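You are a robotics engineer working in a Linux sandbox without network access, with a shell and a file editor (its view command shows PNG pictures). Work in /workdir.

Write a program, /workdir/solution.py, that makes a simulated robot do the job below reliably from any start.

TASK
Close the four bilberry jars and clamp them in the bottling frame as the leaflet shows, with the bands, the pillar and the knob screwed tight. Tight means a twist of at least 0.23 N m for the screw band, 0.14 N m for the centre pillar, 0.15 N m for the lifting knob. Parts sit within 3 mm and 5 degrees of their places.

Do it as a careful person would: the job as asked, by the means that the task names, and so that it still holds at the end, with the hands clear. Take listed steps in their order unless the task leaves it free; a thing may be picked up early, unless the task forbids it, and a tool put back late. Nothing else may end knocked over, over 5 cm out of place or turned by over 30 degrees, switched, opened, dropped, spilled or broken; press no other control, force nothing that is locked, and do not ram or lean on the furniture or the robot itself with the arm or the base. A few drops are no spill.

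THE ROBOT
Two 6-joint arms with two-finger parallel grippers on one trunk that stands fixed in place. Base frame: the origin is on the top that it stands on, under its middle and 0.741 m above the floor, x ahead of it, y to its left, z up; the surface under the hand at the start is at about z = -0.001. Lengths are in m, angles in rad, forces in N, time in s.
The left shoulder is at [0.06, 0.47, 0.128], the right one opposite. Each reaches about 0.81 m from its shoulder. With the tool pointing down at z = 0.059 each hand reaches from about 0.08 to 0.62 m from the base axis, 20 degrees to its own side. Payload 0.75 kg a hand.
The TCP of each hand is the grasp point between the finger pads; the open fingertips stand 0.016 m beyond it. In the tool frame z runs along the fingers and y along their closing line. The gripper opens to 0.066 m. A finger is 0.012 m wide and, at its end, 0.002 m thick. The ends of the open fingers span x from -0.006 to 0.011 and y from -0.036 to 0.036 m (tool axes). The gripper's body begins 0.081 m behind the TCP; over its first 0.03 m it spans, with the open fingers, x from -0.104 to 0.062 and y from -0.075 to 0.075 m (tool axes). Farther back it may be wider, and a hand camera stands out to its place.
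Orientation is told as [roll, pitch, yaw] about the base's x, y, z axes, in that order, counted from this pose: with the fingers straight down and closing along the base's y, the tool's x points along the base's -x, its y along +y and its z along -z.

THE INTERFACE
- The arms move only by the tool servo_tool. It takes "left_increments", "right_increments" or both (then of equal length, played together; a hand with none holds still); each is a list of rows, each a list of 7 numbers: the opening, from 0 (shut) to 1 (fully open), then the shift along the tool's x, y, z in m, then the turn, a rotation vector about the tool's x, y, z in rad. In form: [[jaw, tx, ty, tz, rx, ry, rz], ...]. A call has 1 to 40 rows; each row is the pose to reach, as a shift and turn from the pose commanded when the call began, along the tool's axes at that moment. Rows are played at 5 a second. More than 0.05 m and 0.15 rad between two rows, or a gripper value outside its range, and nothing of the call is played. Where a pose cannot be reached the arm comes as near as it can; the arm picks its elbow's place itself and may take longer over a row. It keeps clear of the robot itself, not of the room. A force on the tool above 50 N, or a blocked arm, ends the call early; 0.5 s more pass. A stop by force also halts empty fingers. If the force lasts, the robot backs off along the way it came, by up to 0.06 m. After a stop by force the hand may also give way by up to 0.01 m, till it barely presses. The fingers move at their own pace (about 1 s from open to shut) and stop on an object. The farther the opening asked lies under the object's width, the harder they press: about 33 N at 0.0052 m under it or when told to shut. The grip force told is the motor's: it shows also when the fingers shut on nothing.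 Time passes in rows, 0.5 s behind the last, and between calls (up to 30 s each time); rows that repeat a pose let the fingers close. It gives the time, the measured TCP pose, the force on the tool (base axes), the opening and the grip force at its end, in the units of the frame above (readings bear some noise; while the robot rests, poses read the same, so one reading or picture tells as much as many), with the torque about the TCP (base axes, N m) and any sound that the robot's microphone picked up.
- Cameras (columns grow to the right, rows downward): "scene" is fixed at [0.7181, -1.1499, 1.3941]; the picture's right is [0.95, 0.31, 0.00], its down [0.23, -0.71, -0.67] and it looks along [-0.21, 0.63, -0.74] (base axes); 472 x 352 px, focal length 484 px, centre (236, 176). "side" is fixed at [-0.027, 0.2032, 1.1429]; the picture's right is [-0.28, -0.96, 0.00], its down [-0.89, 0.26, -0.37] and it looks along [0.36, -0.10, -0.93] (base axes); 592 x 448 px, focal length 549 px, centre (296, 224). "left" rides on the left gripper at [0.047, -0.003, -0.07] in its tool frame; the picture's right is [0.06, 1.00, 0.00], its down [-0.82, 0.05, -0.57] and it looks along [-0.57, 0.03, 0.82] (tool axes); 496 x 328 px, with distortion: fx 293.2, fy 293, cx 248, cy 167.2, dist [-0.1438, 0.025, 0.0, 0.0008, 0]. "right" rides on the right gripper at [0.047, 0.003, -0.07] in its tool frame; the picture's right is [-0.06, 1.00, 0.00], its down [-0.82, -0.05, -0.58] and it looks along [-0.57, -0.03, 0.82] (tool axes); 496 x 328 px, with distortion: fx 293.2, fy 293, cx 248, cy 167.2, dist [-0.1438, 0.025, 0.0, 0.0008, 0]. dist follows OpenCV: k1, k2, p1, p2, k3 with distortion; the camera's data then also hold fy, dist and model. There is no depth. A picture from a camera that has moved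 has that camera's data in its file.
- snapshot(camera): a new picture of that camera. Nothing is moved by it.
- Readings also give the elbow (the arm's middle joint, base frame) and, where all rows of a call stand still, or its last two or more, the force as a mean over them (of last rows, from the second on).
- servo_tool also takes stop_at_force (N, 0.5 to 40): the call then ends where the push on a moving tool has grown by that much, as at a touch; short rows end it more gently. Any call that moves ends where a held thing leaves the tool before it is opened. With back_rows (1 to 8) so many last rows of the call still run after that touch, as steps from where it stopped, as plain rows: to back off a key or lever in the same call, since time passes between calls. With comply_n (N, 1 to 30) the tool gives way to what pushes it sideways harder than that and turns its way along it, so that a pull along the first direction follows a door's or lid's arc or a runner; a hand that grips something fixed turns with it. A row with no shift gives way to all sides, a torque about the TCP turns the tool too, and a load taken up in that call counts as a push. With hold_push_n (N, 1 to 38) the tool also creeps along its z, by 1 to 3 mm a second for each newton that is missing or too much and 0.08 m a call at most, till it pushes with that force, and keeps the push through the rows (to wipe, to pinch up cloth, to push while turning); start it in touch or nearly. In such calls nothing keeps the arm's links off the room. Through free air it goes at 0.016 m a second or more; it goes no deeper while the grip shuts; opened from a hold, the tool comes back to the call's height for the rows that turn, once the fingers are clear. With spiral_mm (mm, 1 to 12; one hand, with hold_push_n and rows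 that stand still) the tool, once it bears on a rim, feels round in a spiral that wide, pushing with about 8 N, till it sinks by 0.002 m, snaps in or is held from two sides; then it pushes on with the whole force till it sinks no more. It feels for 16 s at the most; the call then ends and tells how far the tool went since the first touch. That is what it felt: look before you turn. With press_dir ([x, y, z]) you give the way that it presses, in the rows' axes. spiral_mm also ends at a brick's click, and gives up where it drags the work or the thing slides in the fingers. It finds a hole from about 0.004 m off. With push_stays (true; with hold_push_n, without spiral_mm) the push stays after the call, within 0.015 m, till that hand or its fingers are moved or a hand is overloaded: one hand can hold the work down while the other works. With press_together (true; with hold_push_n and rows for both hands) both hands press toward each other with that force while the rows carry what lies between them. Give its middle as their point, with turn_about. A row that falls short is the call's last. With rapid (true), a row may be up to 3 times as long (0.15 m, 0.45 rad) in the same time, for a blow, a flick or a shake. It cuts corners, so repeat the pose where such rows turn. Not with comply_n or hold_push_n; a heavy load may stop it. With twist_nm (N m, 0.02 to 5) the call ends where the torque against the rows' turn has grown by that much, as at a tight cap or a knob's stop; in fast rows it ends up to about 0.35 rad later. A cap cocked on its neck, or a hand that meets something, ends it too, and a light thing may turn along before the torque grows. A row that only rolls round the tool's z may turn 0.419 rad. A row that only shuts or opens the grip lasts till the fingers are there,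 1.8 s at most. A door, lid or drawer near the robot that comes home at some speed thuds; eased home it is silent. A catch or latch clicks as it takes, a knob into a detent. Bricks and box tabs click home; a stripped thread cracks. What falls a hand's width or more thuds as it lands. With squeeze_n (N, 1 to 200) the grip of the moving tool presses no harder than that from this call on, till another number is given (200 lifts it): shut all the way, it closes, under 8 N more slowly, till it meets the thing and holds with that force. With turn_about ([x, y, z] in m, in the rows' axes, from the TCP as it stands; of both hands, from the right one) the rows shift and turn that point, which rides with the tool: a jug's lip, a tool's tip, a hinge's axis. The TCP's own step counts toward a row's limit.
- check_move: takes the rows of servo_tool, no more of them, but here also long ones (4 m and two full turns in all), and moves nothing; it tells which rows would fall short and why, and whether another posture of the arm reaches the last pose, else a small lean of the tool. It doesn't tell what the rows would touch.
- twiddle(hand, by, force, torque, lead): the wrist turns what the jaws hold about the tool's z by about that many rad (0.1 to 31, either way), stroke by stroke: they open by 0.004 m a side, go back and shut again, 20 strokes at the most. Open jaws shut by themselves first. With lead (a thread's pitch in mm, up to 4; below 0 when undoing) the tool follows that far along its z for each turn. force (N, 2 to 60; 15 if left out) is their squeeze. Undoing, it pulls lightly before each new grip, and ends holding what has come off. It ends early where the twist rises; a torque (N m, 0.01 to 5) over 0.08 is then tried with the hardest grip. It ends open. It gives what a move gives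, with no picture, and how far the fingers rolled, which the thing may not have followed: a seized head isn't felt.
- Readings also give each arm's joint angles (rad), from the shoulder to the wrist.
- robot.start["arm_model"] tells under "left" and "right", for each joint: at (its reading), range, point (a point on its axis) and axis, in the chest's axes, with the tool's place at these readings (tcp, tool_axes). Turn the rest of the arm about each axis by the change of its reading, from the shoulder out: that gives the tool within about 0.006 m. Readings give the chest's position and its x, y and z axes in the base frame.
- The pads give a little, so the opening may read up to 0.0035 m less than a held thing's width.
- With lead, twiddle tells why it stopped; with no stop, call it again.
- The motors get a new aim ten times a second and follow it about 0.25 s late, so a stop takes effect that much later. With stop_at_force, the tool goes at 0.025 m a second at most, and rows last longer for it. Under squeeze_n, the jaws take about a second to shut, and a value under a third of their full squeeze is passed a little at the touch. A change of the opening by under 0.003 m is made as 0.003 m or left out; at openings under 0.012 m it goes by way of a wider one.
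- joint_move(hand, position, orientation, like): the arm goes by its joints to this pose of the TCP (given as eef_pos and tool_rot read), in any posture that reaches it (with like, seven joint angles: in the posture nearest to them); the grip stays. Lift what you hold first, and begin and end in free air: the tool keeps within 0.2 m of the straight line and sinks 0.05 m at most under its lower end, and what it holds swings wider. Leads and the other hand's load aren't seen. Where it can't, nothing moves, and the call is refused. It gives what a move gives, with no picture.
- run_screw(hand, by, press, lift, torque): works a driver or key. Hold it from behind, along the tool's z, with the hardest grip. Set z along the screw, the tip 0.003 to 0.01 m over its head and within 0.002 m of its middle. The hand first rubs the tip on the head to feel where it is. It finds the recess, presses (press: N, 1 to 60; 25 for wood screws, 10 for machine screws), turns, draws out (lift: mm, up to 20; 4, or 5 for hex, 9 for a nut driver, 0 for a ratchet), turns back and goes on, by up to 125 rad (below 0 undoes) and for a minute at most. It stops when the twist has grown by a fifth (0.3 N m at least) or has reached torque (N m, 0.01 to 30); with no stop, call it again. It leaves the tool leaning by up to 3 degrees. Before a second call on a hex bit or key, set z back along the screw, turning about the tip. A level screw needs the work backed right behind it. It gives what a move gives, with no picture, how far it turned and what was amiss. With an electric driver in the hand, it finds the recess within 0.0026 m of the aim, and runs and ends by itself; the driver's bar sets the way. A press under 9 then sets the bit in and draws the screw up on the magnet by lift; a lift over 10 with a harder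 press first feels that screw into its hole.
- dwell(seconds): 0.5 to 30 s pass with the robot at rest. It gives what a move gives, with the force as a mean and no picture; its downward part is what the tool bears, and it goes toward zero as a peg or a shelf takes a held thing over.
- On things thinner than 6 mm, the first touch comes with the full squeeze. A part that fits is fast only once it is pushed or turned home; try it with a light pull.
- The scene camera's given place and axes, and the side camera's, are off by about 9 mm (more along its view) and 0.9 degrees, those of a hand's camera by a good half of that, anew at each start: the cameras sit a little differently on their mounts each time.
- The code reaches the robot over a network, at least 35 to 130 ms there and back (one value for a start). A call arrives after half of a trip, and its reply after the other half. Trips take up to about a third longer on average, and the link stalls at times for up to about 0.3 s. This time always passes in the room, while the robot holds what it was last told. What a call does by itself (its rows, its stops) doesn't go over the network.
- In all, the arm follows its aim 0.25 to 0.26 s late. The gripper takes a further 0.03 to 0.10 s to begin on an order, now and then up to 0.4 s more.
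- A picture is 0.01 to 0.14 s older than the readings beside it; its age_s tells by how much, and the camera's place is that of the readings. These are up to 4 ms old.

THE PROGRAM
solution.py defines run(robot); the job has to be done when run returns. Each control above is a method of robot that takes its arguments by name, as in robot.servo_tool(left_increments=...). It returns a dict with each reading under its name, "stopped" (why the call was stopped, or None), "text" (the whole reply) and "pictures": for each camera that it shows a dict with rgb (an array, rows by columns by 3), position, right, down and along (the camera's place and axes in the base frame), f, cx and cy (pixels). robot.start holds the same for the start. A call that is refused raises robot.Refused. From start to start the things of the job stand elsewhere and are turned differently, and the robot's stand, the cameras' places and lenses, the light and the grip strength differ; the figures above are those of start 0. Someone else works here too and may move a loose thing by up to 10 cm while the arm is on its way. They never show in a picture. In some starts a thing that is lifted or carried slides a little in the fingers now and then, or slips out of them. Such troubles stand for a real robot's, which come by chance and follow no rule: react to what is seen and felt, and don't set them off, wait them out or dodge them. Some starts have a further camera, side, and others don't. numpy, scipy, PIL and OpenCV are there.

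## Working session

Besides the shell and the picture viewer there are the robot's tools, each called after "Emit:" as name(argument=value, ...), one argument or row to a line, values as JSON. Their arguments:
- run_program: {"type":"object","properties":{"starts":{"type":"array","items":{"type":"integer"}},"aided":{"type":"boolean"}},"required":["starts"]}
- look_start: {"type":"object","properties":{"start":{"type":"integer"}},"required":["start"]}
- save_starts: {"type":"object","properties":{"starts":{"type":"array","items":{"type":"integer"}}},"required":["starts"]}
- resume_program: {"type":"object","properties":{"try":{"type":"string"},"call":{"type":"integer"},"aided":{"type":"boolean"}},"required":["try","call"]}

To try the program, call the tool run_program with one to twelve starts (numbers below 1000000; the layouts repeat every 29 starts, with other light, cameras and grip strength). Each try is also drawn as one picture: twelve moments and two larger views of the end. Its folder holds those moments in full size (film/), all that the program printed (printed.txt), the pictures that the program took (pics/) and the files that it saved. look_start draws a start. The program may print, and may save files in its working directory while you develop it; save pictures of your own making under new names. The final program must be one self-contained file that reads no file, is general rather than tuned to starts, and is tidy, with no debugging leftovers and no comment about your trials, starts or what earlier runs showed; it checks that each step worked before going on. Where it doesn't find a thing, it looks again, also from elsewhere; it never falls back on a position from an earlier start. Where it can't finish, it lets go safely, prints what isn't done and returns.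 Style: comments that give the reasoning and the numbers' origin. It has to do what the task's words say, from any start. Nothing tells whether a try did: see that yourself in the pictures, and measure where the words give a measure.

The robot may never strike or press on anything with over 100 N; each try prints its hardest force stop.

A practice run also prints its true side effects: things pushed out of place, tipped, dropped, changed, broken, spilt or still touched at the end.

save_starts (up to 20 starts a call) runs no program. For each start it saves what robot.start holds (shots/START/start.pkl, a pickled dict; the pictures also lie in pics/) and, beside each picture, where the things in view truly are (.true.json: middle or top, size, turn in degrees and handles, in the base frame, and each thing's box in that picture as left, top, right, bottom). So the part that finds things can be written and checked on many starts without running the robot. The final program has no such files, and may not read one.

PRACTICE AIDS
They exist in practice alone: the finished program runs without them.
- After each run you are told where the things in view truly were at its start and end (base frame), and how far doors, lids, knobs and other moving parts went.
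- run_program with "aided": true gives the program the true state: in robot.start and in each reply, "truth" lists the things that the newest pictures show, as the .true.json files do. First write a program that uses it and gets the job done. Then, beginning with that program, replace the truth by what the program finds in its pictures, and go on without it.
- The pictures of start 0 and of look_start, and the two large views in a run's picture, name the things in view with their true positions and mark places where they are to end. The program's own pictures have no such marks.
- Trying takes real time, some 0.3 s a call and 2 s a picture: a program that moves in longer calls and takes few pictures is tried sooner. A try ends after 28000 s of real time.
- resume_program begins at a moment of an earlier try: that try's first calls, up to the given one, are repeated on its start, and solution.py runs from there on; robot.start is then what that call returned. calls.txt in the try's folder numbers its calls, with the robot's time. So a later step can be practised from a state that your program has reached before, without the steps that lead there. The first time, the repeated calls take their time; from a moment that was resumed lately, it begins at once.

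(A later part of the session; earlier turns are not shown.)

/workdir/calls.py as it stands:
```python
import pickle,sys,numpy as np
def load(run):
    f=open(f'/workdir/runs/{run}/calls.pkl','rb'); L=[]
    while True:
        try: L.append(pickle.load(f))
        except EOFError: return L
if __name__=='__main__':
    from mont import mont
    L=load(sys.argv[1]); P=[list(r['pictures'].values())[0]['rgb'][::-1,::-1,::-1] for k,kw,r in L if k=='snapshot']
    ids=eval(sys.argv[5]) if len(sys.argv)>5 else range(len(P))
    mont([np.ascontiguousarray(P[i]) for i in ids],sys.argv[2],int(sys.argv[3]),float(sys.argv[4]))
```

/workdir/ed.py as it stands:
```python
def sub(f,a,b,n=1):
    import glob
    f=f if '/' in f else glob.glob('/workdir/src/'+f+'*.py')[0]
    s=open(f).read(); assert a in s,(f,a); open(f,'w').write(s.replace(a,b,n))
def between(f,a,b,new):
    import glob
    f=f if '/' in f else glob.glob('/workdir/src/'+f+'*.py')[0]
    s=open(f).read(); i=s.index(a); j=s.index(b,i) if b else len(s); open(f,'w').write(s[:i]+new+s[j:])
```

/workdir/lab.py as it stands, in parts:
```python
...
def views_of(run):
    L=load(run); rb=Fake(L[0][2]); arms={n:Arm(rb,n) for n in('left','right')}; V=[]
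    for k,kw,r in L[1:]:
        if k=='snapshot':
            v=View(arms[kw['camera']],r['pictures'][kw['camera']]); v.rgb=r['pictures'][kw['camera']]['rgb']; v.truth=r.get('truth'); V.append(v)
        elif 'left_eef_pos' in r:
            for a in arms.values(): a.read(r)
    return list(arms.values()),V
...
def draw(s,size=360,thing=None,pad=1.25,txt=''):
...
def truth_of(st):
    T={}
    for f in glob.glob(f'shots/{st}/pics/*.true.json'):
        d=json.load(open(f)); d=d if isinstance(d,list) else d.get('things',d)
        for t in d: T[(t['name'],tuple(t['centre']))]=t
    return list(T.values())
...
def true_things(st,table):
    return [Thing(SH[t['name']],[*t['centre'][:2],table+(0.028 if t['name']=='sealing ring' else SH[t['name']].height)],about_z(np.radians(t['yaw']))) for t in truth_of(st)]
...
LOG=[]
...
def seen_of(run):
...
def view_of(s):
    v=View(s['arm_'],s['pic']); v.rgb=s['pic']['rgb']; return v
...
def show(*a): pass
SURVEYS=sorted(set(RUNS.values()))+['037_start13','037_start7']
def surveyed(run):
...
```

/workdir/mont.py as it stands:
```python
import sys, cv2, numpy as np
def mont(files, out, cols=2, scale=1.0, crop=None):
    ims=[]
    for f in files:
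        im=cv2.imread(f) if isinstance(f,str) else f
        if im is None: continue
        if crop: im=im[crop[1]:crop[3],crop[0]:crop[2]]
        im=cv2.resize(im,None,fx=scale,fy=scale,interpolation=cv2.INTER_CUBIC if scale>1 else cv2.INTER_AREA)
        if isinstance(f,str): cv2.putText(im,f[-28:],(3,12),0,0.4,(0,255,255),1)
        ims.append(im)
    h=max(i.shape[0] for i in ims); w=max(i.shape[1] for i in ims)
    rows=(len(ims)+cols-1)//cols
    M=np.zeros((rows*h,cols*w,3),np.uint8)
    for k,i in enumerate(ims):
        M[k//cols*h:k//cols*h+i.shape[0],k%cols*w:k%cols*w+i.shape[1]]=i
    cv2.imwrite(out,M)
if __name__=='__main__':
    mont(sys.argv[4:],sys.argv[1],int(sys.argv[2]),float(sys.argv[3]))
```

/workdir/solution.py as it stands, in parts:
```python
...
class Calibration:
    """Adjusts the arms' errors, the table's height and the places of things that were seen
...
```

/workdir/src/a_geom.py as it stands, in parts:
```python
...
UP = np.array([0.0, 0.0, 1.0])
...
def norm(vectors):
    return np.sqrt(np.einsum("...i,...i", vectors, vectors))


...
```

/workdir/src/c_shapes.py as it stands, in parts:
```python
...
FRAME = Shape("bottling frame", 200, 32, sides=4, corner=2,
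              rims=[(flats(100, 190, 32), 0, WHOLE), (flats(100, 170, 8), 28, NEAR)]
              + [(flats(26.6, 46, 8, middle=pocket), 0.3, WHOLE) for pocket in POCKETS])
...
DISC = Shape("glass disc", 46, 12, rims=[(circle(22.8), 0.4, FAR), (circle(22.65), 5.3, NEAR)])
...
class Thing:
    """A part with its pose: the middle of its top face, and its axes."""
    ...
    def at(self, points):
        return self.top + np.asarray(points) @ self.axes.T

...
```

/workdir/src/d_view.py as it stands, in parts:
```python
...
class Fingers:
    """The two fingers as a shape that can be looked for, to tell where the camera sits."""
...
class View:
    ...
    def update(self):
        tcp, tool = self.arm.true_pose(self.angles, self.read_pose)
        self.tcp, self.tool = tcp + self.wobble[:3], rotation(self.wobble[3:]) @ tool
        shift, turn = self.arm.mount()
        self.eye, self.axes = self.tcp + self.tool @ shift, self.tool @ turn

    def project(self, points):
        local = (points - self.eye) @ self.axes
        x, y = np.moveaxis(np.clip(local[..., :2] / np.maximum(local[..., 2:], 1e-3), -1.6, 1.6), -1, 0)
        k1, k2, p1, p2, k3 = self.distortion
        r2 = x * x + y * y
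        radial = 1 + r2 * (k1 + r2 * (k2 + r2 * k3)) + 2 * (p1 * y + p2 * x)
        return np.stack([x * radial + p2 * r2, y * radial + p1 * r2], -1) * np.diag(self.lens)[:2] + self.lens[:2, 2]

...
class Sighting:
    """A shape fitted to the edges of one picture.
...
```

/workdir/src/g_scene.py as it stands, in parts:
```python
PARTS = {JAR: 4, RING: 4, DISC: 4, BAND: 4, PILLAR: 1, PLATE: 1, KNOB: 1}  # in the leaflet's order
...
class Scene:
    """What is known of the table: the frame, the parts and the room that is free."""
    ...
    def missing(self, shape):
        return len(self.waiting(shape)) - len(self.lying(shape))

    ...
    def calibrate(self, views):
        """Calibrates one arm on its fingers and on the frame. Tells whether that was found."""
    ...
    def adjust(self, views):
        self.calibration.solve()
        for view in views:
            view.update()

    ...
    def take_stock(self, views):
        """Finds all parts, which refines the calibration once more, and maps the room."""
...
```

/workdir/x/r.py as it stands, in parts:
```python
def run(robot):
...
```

```bash
cd /workdir && sed -n '/^def seen_of/,/^def moves/p' lab.py; cat > /tmp/a.py <<'E'
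from lab import *
np.set_printoptions(precision=1)
for st in (4,6,10,12,18,19,21):
    S=seen_of(f'040_start{st}')
    for name in ('left','right'):
        o={}
        for s in S.values() if isinstance(S,dict) else S:
            if s['arm']!=name: continue
            k=int(round(s['width']*100))
            if len(o.setdefault(k,[]))>=3: continue
            v=view_of(s)
            f=Sighting(v,Thing(Fingers(v.width),v.tcp,v.tool),[.002,.002,.003,0,0,0],axes=v.tool)
            if f.support>.6: o[k].append((f.thing.top-v.tcp)@v.tool*1e3)
        print(st,name[0],' '.join('%d:%s'%(k,np.median(o[k],0)) for k in sorted(o) if o[k] and k in (0,2,4,5,7)))
E
time python3 - < /tmp/a.py
```

```text
def seen_of(run):
    L=load(run); f=open(f'/workdir/runs/{run}/seen/all.pkl','rb'); S=[]
    while True:
        try: S.append(pickle.load(f))
        except EOFError: break
    rb=Fake(pickle.load(open('/workdir/shots/0/start.pkl','rb'))); off=int(open(f'/workdir/runs/{run}/log.txt').read(4)) if 'arm_model' not in L[0][2] or L[0][2].get('time',0)>0 else 0
    for s in S:
        r=L[s['call']-off][2]; a=Arm(rb,s['arm']); a.errors=s['errors']; a.angles=s['angles']; a.read_pose=s['read_pose']; a.width=s['width']
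        s['arm_']=a; s['pic']=r['pictures'][s['arm']]; s['truth']=r.get('truth')
    return S
def view_of(s):
    v=View(s['arm_'],s['pic']); v.rgb=s['pic']['rgb']; return v
def moves(run,ids,name='right'):
4 l 
4 r 
6 l 
6 r 
10 l 
10 r 
12 l 
12 r 
18 l 
18 r 
19 l 
19 r 
21 l 
21 r 
real	0m11.332s
user	0m11.101s
sys	0m0.402s
```

```bash
cd /workdir && cat > /tmp/a.py <<'E'
from lab import *
np.set_printoptions(precision=1)
ims=[]
for st,name in ((12,'left'),(12,'right')):
    S=seen_of(f'040_start{st}'); o={}
    for s in S:
        if s['arm']!=name: continue
        k=int(round(s['width']*100))
        if k in o or k not in (0,2,4,7): continue
        v=view_of(s); o[k]=1
        f=Sighting(v,Thing(Fingers(v.width),v.tcp,v.tool),np.array([.002,.002,.003,0,0,0]),axes=v.tool)
        print(k,f.support,f.seen,(f.thing.top-v.tcp)@v.tool*1e3,s['errors'][12:]*1e3)
        ims.append(draw(f,420,f.guess,txt=name))
cv2.imwrite('/tmp/m.png',np.vstack([np.hstack(ims[:4]),np.hstack(ims[4:])]))
E
time python3 - < /tmp/a.py
```

```text
7 0.0 0.0 [0. 0. 0.] [ 0.1 -1.5 -8.1  3.1 -9.2  4.9]
2 0.0 0.0 [0. 0. 0.] [ 0.1 -1.5 -8.1  3.1 -9.2  4.9]
0 0.0 0.0 [0. 0. 0.] [ 0.1 -1.5 -8.1  3.1 -9.2  4.9]
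4 0.0 0.0 [0. 0. 0.] [ 0.1 -1.5 -8.1  3.1 -9.2  4.9]
7 0.0 0.0 [0. 0. 0.] [-9.7 -2.6  6.3 -1.1  3.6 -1.6]
2 0.0 0.0 [0. 0. 0.] [-9.7 -2.6  6.3 -1.1  3.6 -1.6]
0 0.0 0.0 [0. 0. 0.] [-9.7 -2.6  6.3 -1.1  3.6 -1.6]
4 0.0 0.0 [0. 0. 0.] [-9.7 -2.6  6.3 -1.1  3.6 -1.6]
real	0m0.973s
user	0m1.026s
sys	0m0.144s
```

```bash
cd /workdir && cat > /tmp/a.py <<'E'
from lab import *
arms,V=views_of('037_start7')
for v in V[1:12:4]:
    s=Sighting(v, Thing(Fingers(v.width), v.tcp, v.tool), Calibration.ARM[12:]); print(s.support,s.seen)
E
python3 - < /tmp/a.py; for r in 008_start0 011_start0 020* 027_start0 034_start1 037_start1; do echo $r; grep -h -A3 "def trace" runs/$r/solution.py | tail -2; grep -h "def shows" runs/$r/solution.py; done
```

```text
0.0 0.0
0.0 0.0
0.0 0.0
008_start0
011_start0
        shown = self.view.shows(thing.at(points), self.others)
        self.points, self.tangents, self.seen = points[shown], tangents[shown], shown.mean()
    def shows(self, points, others=()):
020*
        shown = self.view.shows(thing.at(points), self.others)
        self.points, self.tangents, self.seen = points[shown], tangents[shown], shown.mean()
    def shows(self, points, others=()):
027_start0
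        shown = self.view.shows(thing.at(points), self.others)
        self.points, self.tangents, self.seen = points[shown], tangents[shown], shown.mean()
    def shows(self, points, others=()):
034_start1
        shown = self.view.shows(thing.at(points), self.others)
        self.points, self.tangents, self.seen = points[shown], tangents[shown], shown.mean()
    def shows(self, points, others=()):
037_start1
        shown = self.view.shows(thing.at(points), self.others)
        self.points, self.tangents, self.seen = points[shown], tangents[shown], shown.mean()
    def shows(self, points, others=()):
```

```bash
cd /workdir && python3 - <<'E'
from ed import *
sub('d','''    def shows(self, points, others=()):
        """Whether points lie in the picture, and neither behind a finger nor behind `others`."""
        pixels = self.project(points)
        shown = ((pixels > 3) & (pixels < np.array(self.image.shape[1::-1]) - 4)).all(-1)
''','''    def covers(self, points):
        pixels = self.project(points)
        return ((pixels > 3) & (pixels < np.array(self.image.shape[1::-1]) - 4)).all(-1)

    def shows(self, points, others=()):
        """Whether points lie in the picture, and neither behind a finger nor behind `others`."""
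        shown = self.covers(points)
''')
sub('d','''        shown = self.view.shows(thing.at(points), self.others)
''','''        own = isinstance(thing.shape, Fingers)
        shown = self.view.covers(thing.at(points)) if own else self.view.shows(thing.at(points), self.others)
''')
E
cat > /tmp/a.py <<'E'
from lab import *
np.set_printoptions(precision=1)
ims=[]
for st in (4,6,10,12,18,19,21):
    S=seen_of(f'040_start{st}')
    for name in ('left','right'):
        o={}
        for s in S:
            if s['arm']!=name: continue
            k=int(round(s['width']*100))
            if len(o.setdefault(k,[]))>=3 or k not in (0,2,4,7): continue
            v=view_of(s)
            f=Sighting(v,Thing(Fingers(v.width),v.tcp,v.tool),np.array([.002,.002,.003,0,0,0]),axes=v.tool)
            if st==12 and not o[k] and len(ims)<4: ims.append(draw(f,420,f.guess,txt=name))
            if f.support>.5: o[k].append(np.r_[(f.thing.top-v.tcp)@v.tool*1e3,f.support])
        print(st,name[0],' '.join('%d:%s'%(k,np.median(o[k],0)) for k in sorted(o) if o[k]))
cv2.imwrite('/tmp/m.png',np.hstack(ims[:4]))
E
time python3 - < /tmp/a.py
```

```text
4 l 0:[-1.5  0.   0.   0.7] 2:[-1.2 -0.  -0.7  1. ] 4:[-0.6 -0.1 -2.5  0.9] 7:[-0.6 -0.1 -2.4  1. ]
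4 r 4:[-0.4  0.7  0.1  0.7] 7:[-0.6  0.7  0.7  1. ]
6 l 0:[-1.2 -0.2 -2.6  0.7] 2:[-1.3 -0.2 -2.2  1. ] 4:[-0.4 -0.3 -5.   0.8] 7:[-0.8 -0.2 -3.6  0.9]
6 r 4:[-0.4  0.3 -0.4  0.9] 7:[-0.3  0.3 -0.7  1. ]
10 l 0:[-0.7  0.3 -2.8  0.8] 2:[-1.2  0.4 -1.6  1. ] 4:[-0.6  0.3 -3.3  0.8] 7:[-0.6  0.4 -3.2  1. ]
10 r 0:[ 0.1  0.1 -0.3  0.8] 2:[-0.3 -0.   1.   0.9] 4:[-0.2  0.1 -0.5  0.7] 7:[0.1 0.1 0.5 0.7]
12 l 0:[-1.4  0.4 -2.8  0.8] 2:[-0.7  0.3 -4.4  0.9] 4:[-0.4  0.3 -5.6  1. ] 7:[-0.2  0.3 -5.9  1. ]
12 r 0:[-0.5 -0.1 -0.4  0.8] 2:[-1.1 -0.1  1.5  1. ] 4:[-0.3  0.  -1.1  0.8] 7:[-0.7 -0.1  0.3  1. ]
18 l 0:[-0.5 -0.2 -2.8  0.8] 2:[-1.4 -0.1 -0.8  1. ] 4:[-0.7 -0.1 -2.4  0.9] 7:[-0.5 -0.1 -3.1  1. ]
18 r 0:[ 0.6  0.1 -1.9  0.8] 2:[-0.5  0.1  0.3  0.8] 4:[-0.4  0.1  0.   0.8] 7:[-0.3  0.1 -0.1  0.9]
19 l 0:[-0.9  0.1 -0.6  0.8] 2:[ 0.2  0.1 -2.9  0.9] 4:[ 0.2 -0.  -2.7  0.7] 7:[-0.1 -0.1 -3.5  0.6]
19 r 0:[-0.5  0.3  0.6  0.8] 2:[-1.1  0.2  2.4  1. ] 4:[-0.4  0.3  0.2  1. ] 7:[-0.7  0.2  1.   1. ]
21 l 0:[-1.7  0.4 -2.4  0.8] 2:[-1.1  0.3 -3.7  1. ] 7:[-0.5  0.3 -5.   0.8]
21 r 7:[-0.7  0.2  2.1  0.8]
real	0m7.187s
user	0m7.160s
sys	0m0.228s
```

View /tmp/m.png

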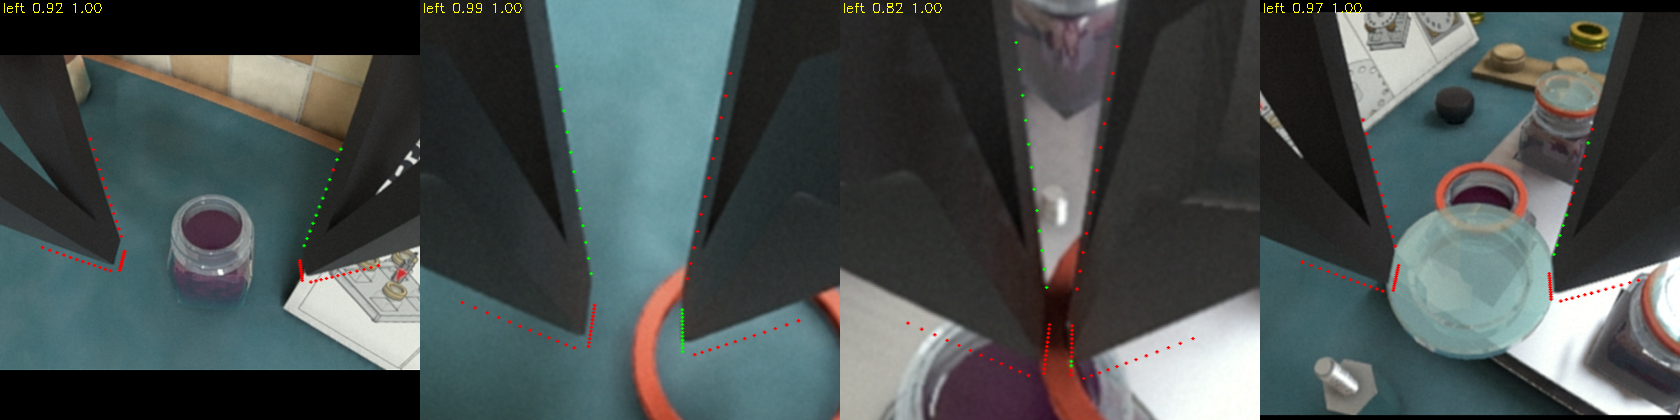

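```bash
cd /workdir && rm -f /tmp/cal_*; python3 - <<'E'
from ed import *
sub('/workdir/lab.py',"+['037_start13','037_start7']","+['037_start13','037_start7']+['040_start%d'%s for s in (4,6,9,10,12,15,16,18,19,21,23)]")
E
cat > /tmp/a.py <<'E'
from lab import *
np.set_printoptions(precision=1)
from multiprocessing import Pool
def f(run):
    st=int(run.split('start')[1]); sc,arms,V=surveyed(run); sc2=Scene(arms)
    for a in arms: a.errors=np.zeros(18)
    for v in V: v.wobble=np.zeros(6); v.update()
    sc=sc2
    for a in arms: assert sc.calibrate([v for v in V if v.arm is a])
    nf=[sum(t is None and s.view.arm is a for s,t in sc.calibration.evidence) for a in arms]
    sc.adjust(V); sc.take_stock(V)
    T=truth_of(st); tz=np.median([t['foot_top_z'][0] for t in T if t['name'] in('bilberry jar','screw band','glass disc')])
    W=np.array([v.wobble for v in V]); off=[]
    for a in arms:
        o=[Sighting(v,Thing(Fingers(v.width),v.tcp,v.tool),np.array([.002,.002,.003,0,0,0]),axes=v.tool) for v in V[::2] if v.arm is a]
        off.append(np.median([(s.thing.top-s.view.tcp)@s.view.tool for s in o if s.support>.6],0)*1e3)
    pickle.dump((sc,arms),open(f'/tmp/stock_{st}.pkl','wb')) if 0 else None
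    return '%d f%s tab %+.1f wob %.2f %.2f %s %s miss %s'%(st,nf,(sc.table-tz)*1e3,W[:,:3].std()*1e3,W[:,3:].std()*1e3,*off,[s.name for s in PARTS if sc.missing(s)])
cv2.setNumThreads(1)
with Pool(2) as p:
    for r in p.imap(f,SURVEYS): print(r,flush=True)
E
time OMP_NUM_THREADS=1 python3 - < /tmp/a.py
```

```text
2 f[3, 3] tab -0.4 wob 0.20 0.50 [-0.  0. -0.] [0. 0. 0.] miss []
27 f[3, 3] tab -0.6 wob 0.14 0.58 [-0.  0.  0.] [ 0.  0. -0.] miss ['glass disc']
0 f[3, 3] tab -1.0 wob 0.13 0.67 [ 0.  0. -0.] [-0.  0.  0.] miss []
1 f[3, 3] tab -0.1 wob 0.14 0.56 [-0.  0.  0.] [-0.  0.  0.] miss []
11 f[3, 3] tab +0.2 wob 0.19 0.55 [-0.  0.  0.] [ 0. -0. -0.] miss []
14 f[3, 3] tab -1.3 wob 0.19 0.65 [-0.  0.  0.] [ 0.  0. -0.] miss []
17 f[3, 3] tab -0.5 wob 0.15 0.67 [ 0.  0. -0.] [-0.  0.  0.] miss []
20 f[3, 3] tab -0.5 wob 0.19 0.64 [-0.  0.  0.] [0. 0. 0.] miss []
22 f[3, 3] tab +0.3 wob 0.18 0.66 [ 0.  0. -0.] [-0.  0.  0.] miss []
25 f[3, 3] tab -0.3 wob 0.18 0.55 [-0.  0. -0.] [-0.  0.  0.] miss ['jar']
26 f[3, 3] tab -0.9 wob 0.21 0.59 [-0.  0.  0.] [ 0.  0. -0.] miss []
3 f[3, 3] tab -1.2 wob 1.83 2.53 [-0.  0.  0.] [ 0.  0. -0.] miss ['jar']
5 f[3, 3] tab +0.1 wob 0.17 0.58 [0. 0. 0.] [ 0.  0. -0.] miss []
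8 f[3, 3] tab -0.8 wob 0.17 0.62 [-0.  0.  0.] [ 0.  0. -0.] miss []
13 f[3, 3] tab -1.5 wob 0.20 0.70 [-0.  0. -0.] [ 0.  0. -0.] miss []
7 f[3, 3] tab -0.7 wob 0.16 0.65 [-0.  0.  0.] [-0.  0.  0.] miss []
4 f[3, 3] tab -0.0 wob 0.59 0.97 [-0.  0.  0.] [-0.  0. -0.] miss []
6 f[3, 3] tab -1.2 wob 0.19 0.57 [-0.  0. -0.] [-0.  0.  0.] miss []
9 f[3, 3] tab -1.8 wob 0.18 0.52 [-0.  0.  0.] [-0.  0.  0.] miss []
10 f[3, 3] tab +0.8 wob 0.14 0.50 [-0.  0.  0.] [-0.  0.  0.] miss ['jar', 'glass disc']
12 f[3, 3] tab -0.1 wob 0.20 0.53 [-0.  0.  0.] [-0.  0.  0.] miss ['jar']
15 f[3, 3] tab -2.6 wob 0.16 0.59 [-0.  0. -0.] [-0.  0. -0.] miss ['jar']
16 f[3, 3] tab -2.0 wob 0.15 0.64 [ 0.  0. -0.] [-0.  0.  0.] miss []
18 f[3, 3] tab +0.9 wob 0.15 0.54 [ 0.  0. -0.] [-0.  0.  0.] miss []
19 f[3, 3] tab -0.6 wob 0.13 0.55 [ 0.  0. -0.] [ 0. -0. -0.] miss []
21 f[3, 3] tab -1.3 wob 0.19 0.75 [ 0. -0. -0.] [-0. -0.  0.] miss []
23 f[3, 3] tab -0.8 wob 0.18 0.55 [-0.  0. -0.] [-0.  0. -0.] miss []
real	6m7.757s
user	11m30.156s
sys	0m5.149s
```

```bash
cd /workdir && cat > /tmp/a.py <<'E'
from lab import *
np.set_printoptions(precision=3)
D=[]
for st in range(29):
    for t in truth_of(st):
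        c=np.array(t['centre'][:2]); D.append((min(norm(c-[.06,.47]),norm(c-[.06,-.47])),st,t['name'],c))
D.sort(key=lambda d:d[0])
for d in D[:8]+D[-6:]: print('%.3f'%d[0],*d[1:])
from multiprocessing import Pool
def f(run):
    st=int(run.split('start')[1]); sc,arms,V=surveyed(run); sc=Scene(arms)
    for a in arms: assert sc.calibrate([v for v in V if v.arm is a])
    LOG.clear(); sc.adjust(V); sc.take_stock(V); o=[]
    for t in true_things(st,sc.table):
        if t.shape is not FRAME and min(norm((l.top-t.top)[:2]) for l in sc.loose)>.02:
            o.append('%d %s %s hints %s %s'%(st,t.shape.name,t.top,[int(norm(h-t.top)*1e3) for h in sc.hints[t.shape]],[('%.2f'%l[2],'%.2f'%l[3]) for l in LOG if l[1]==t.shape.name and norm(l[4]/1e3-t.top)<.03]))
    return o
cv2.setNumThreads(1)
with Pool(2) as p:
    for r in p.imap(f,['007_start27','008_start25','008_start3','040_start10','040_start12','040_start15']): print(r,flush=True)
E
time OMP_NUM_THREADS=1 python3 - < /tmp/a.py
```

```text
0.143 25 bilberry jar [0.152 0.361]
0.148 15 bilberry jar [0.163 0.364]
0.149 27 bilberry jar [0.205 0.437]
0.162 10 bilberry jar [0.116 0.318]
0.169 26 glass disc [ 0.163 -0.336]
0.171 18 glass disc [ 0.174 -0.343]
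0.171 13 glass disc [ 0.112 -0.307]
0.176 8 bilberry jar [0.134 0.31 ]
0.633 17 bilberry jar [0.516 0.031]
0.642 25 glass disc [ 0.673 -0.28 ]
0.644 2 glass disc [0.519 0.018]
0.654 22 glass disc [0.554 0.042]
0.663 6 glass disc [ 0.638 -0.146]
0.707 8 glass disc [ 0.645 -0.073]
["27 glass disc [-0.106  0.037  0.01 ] hints [4, 667, 526, 214, 700, 527, 674] [('0.42', '0.59')]"]
["25 jar [0.152 0.361 0.078] hints [5, 971, 955, 992, 1002, 988, 1050, 880, 1022] [('0.53', '0.33')]"]
[]
["10 jar [0.116 0.318 0.076] hints [8, 994, 307, 900, 331, 977, 904, 193, 957] [('0.61', '0.45')]", '10 glass disc [ 0.407 -0.335  0.007] hints [318, 359, 5, 340, 435, 485, 621, 729, 568] []']
["12 jar [0.567 0.27  0.077] hints [4, 789, 780, 863, 836, 817, 845, 785, 700] [('0.54', '0.45')]"]
["15 jar [0.163 0.364 0.076] hints [4, 913, 1009, 979, 921, 958, 856] [('0.57', '0.35')]"]
real	1m19.212s
user	2m32.977s
sys	0m1.697s
```

```bash
cd /workdir && cat > /tmp/a.py <<'E'
from lab import *
ims=[]
for st in (21,12,19):
    S=seen_of(f'040_start{st}')
    for kind in ('sealing ring','glass disc'):
        for s in [s for s in S if s['txt']=='set' and s['shape']==kind][:2 if st!=21 else 2]:
            v=view_of(s); top=s['top']+(.005 if kind[0]=='s' else 0)*UP
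            f=Sighting(v,Thing(DISC,top),[0.0015, 0.0015, 0.002, 0.04, 0.04, 0.02])
            ims.append(draw(f,300,txt='%s dz%.1f'%(kind[-4:],(f.thing.top-top)[2]*1e3)))
print(len(ims))
cv2.imwrite('/tmp/m.png',np.vstack([np.hstack(ims[:5]),np.hstack(ims[5:10])]))
E
python3 - < /tmp/a.py
```

```text
10
```

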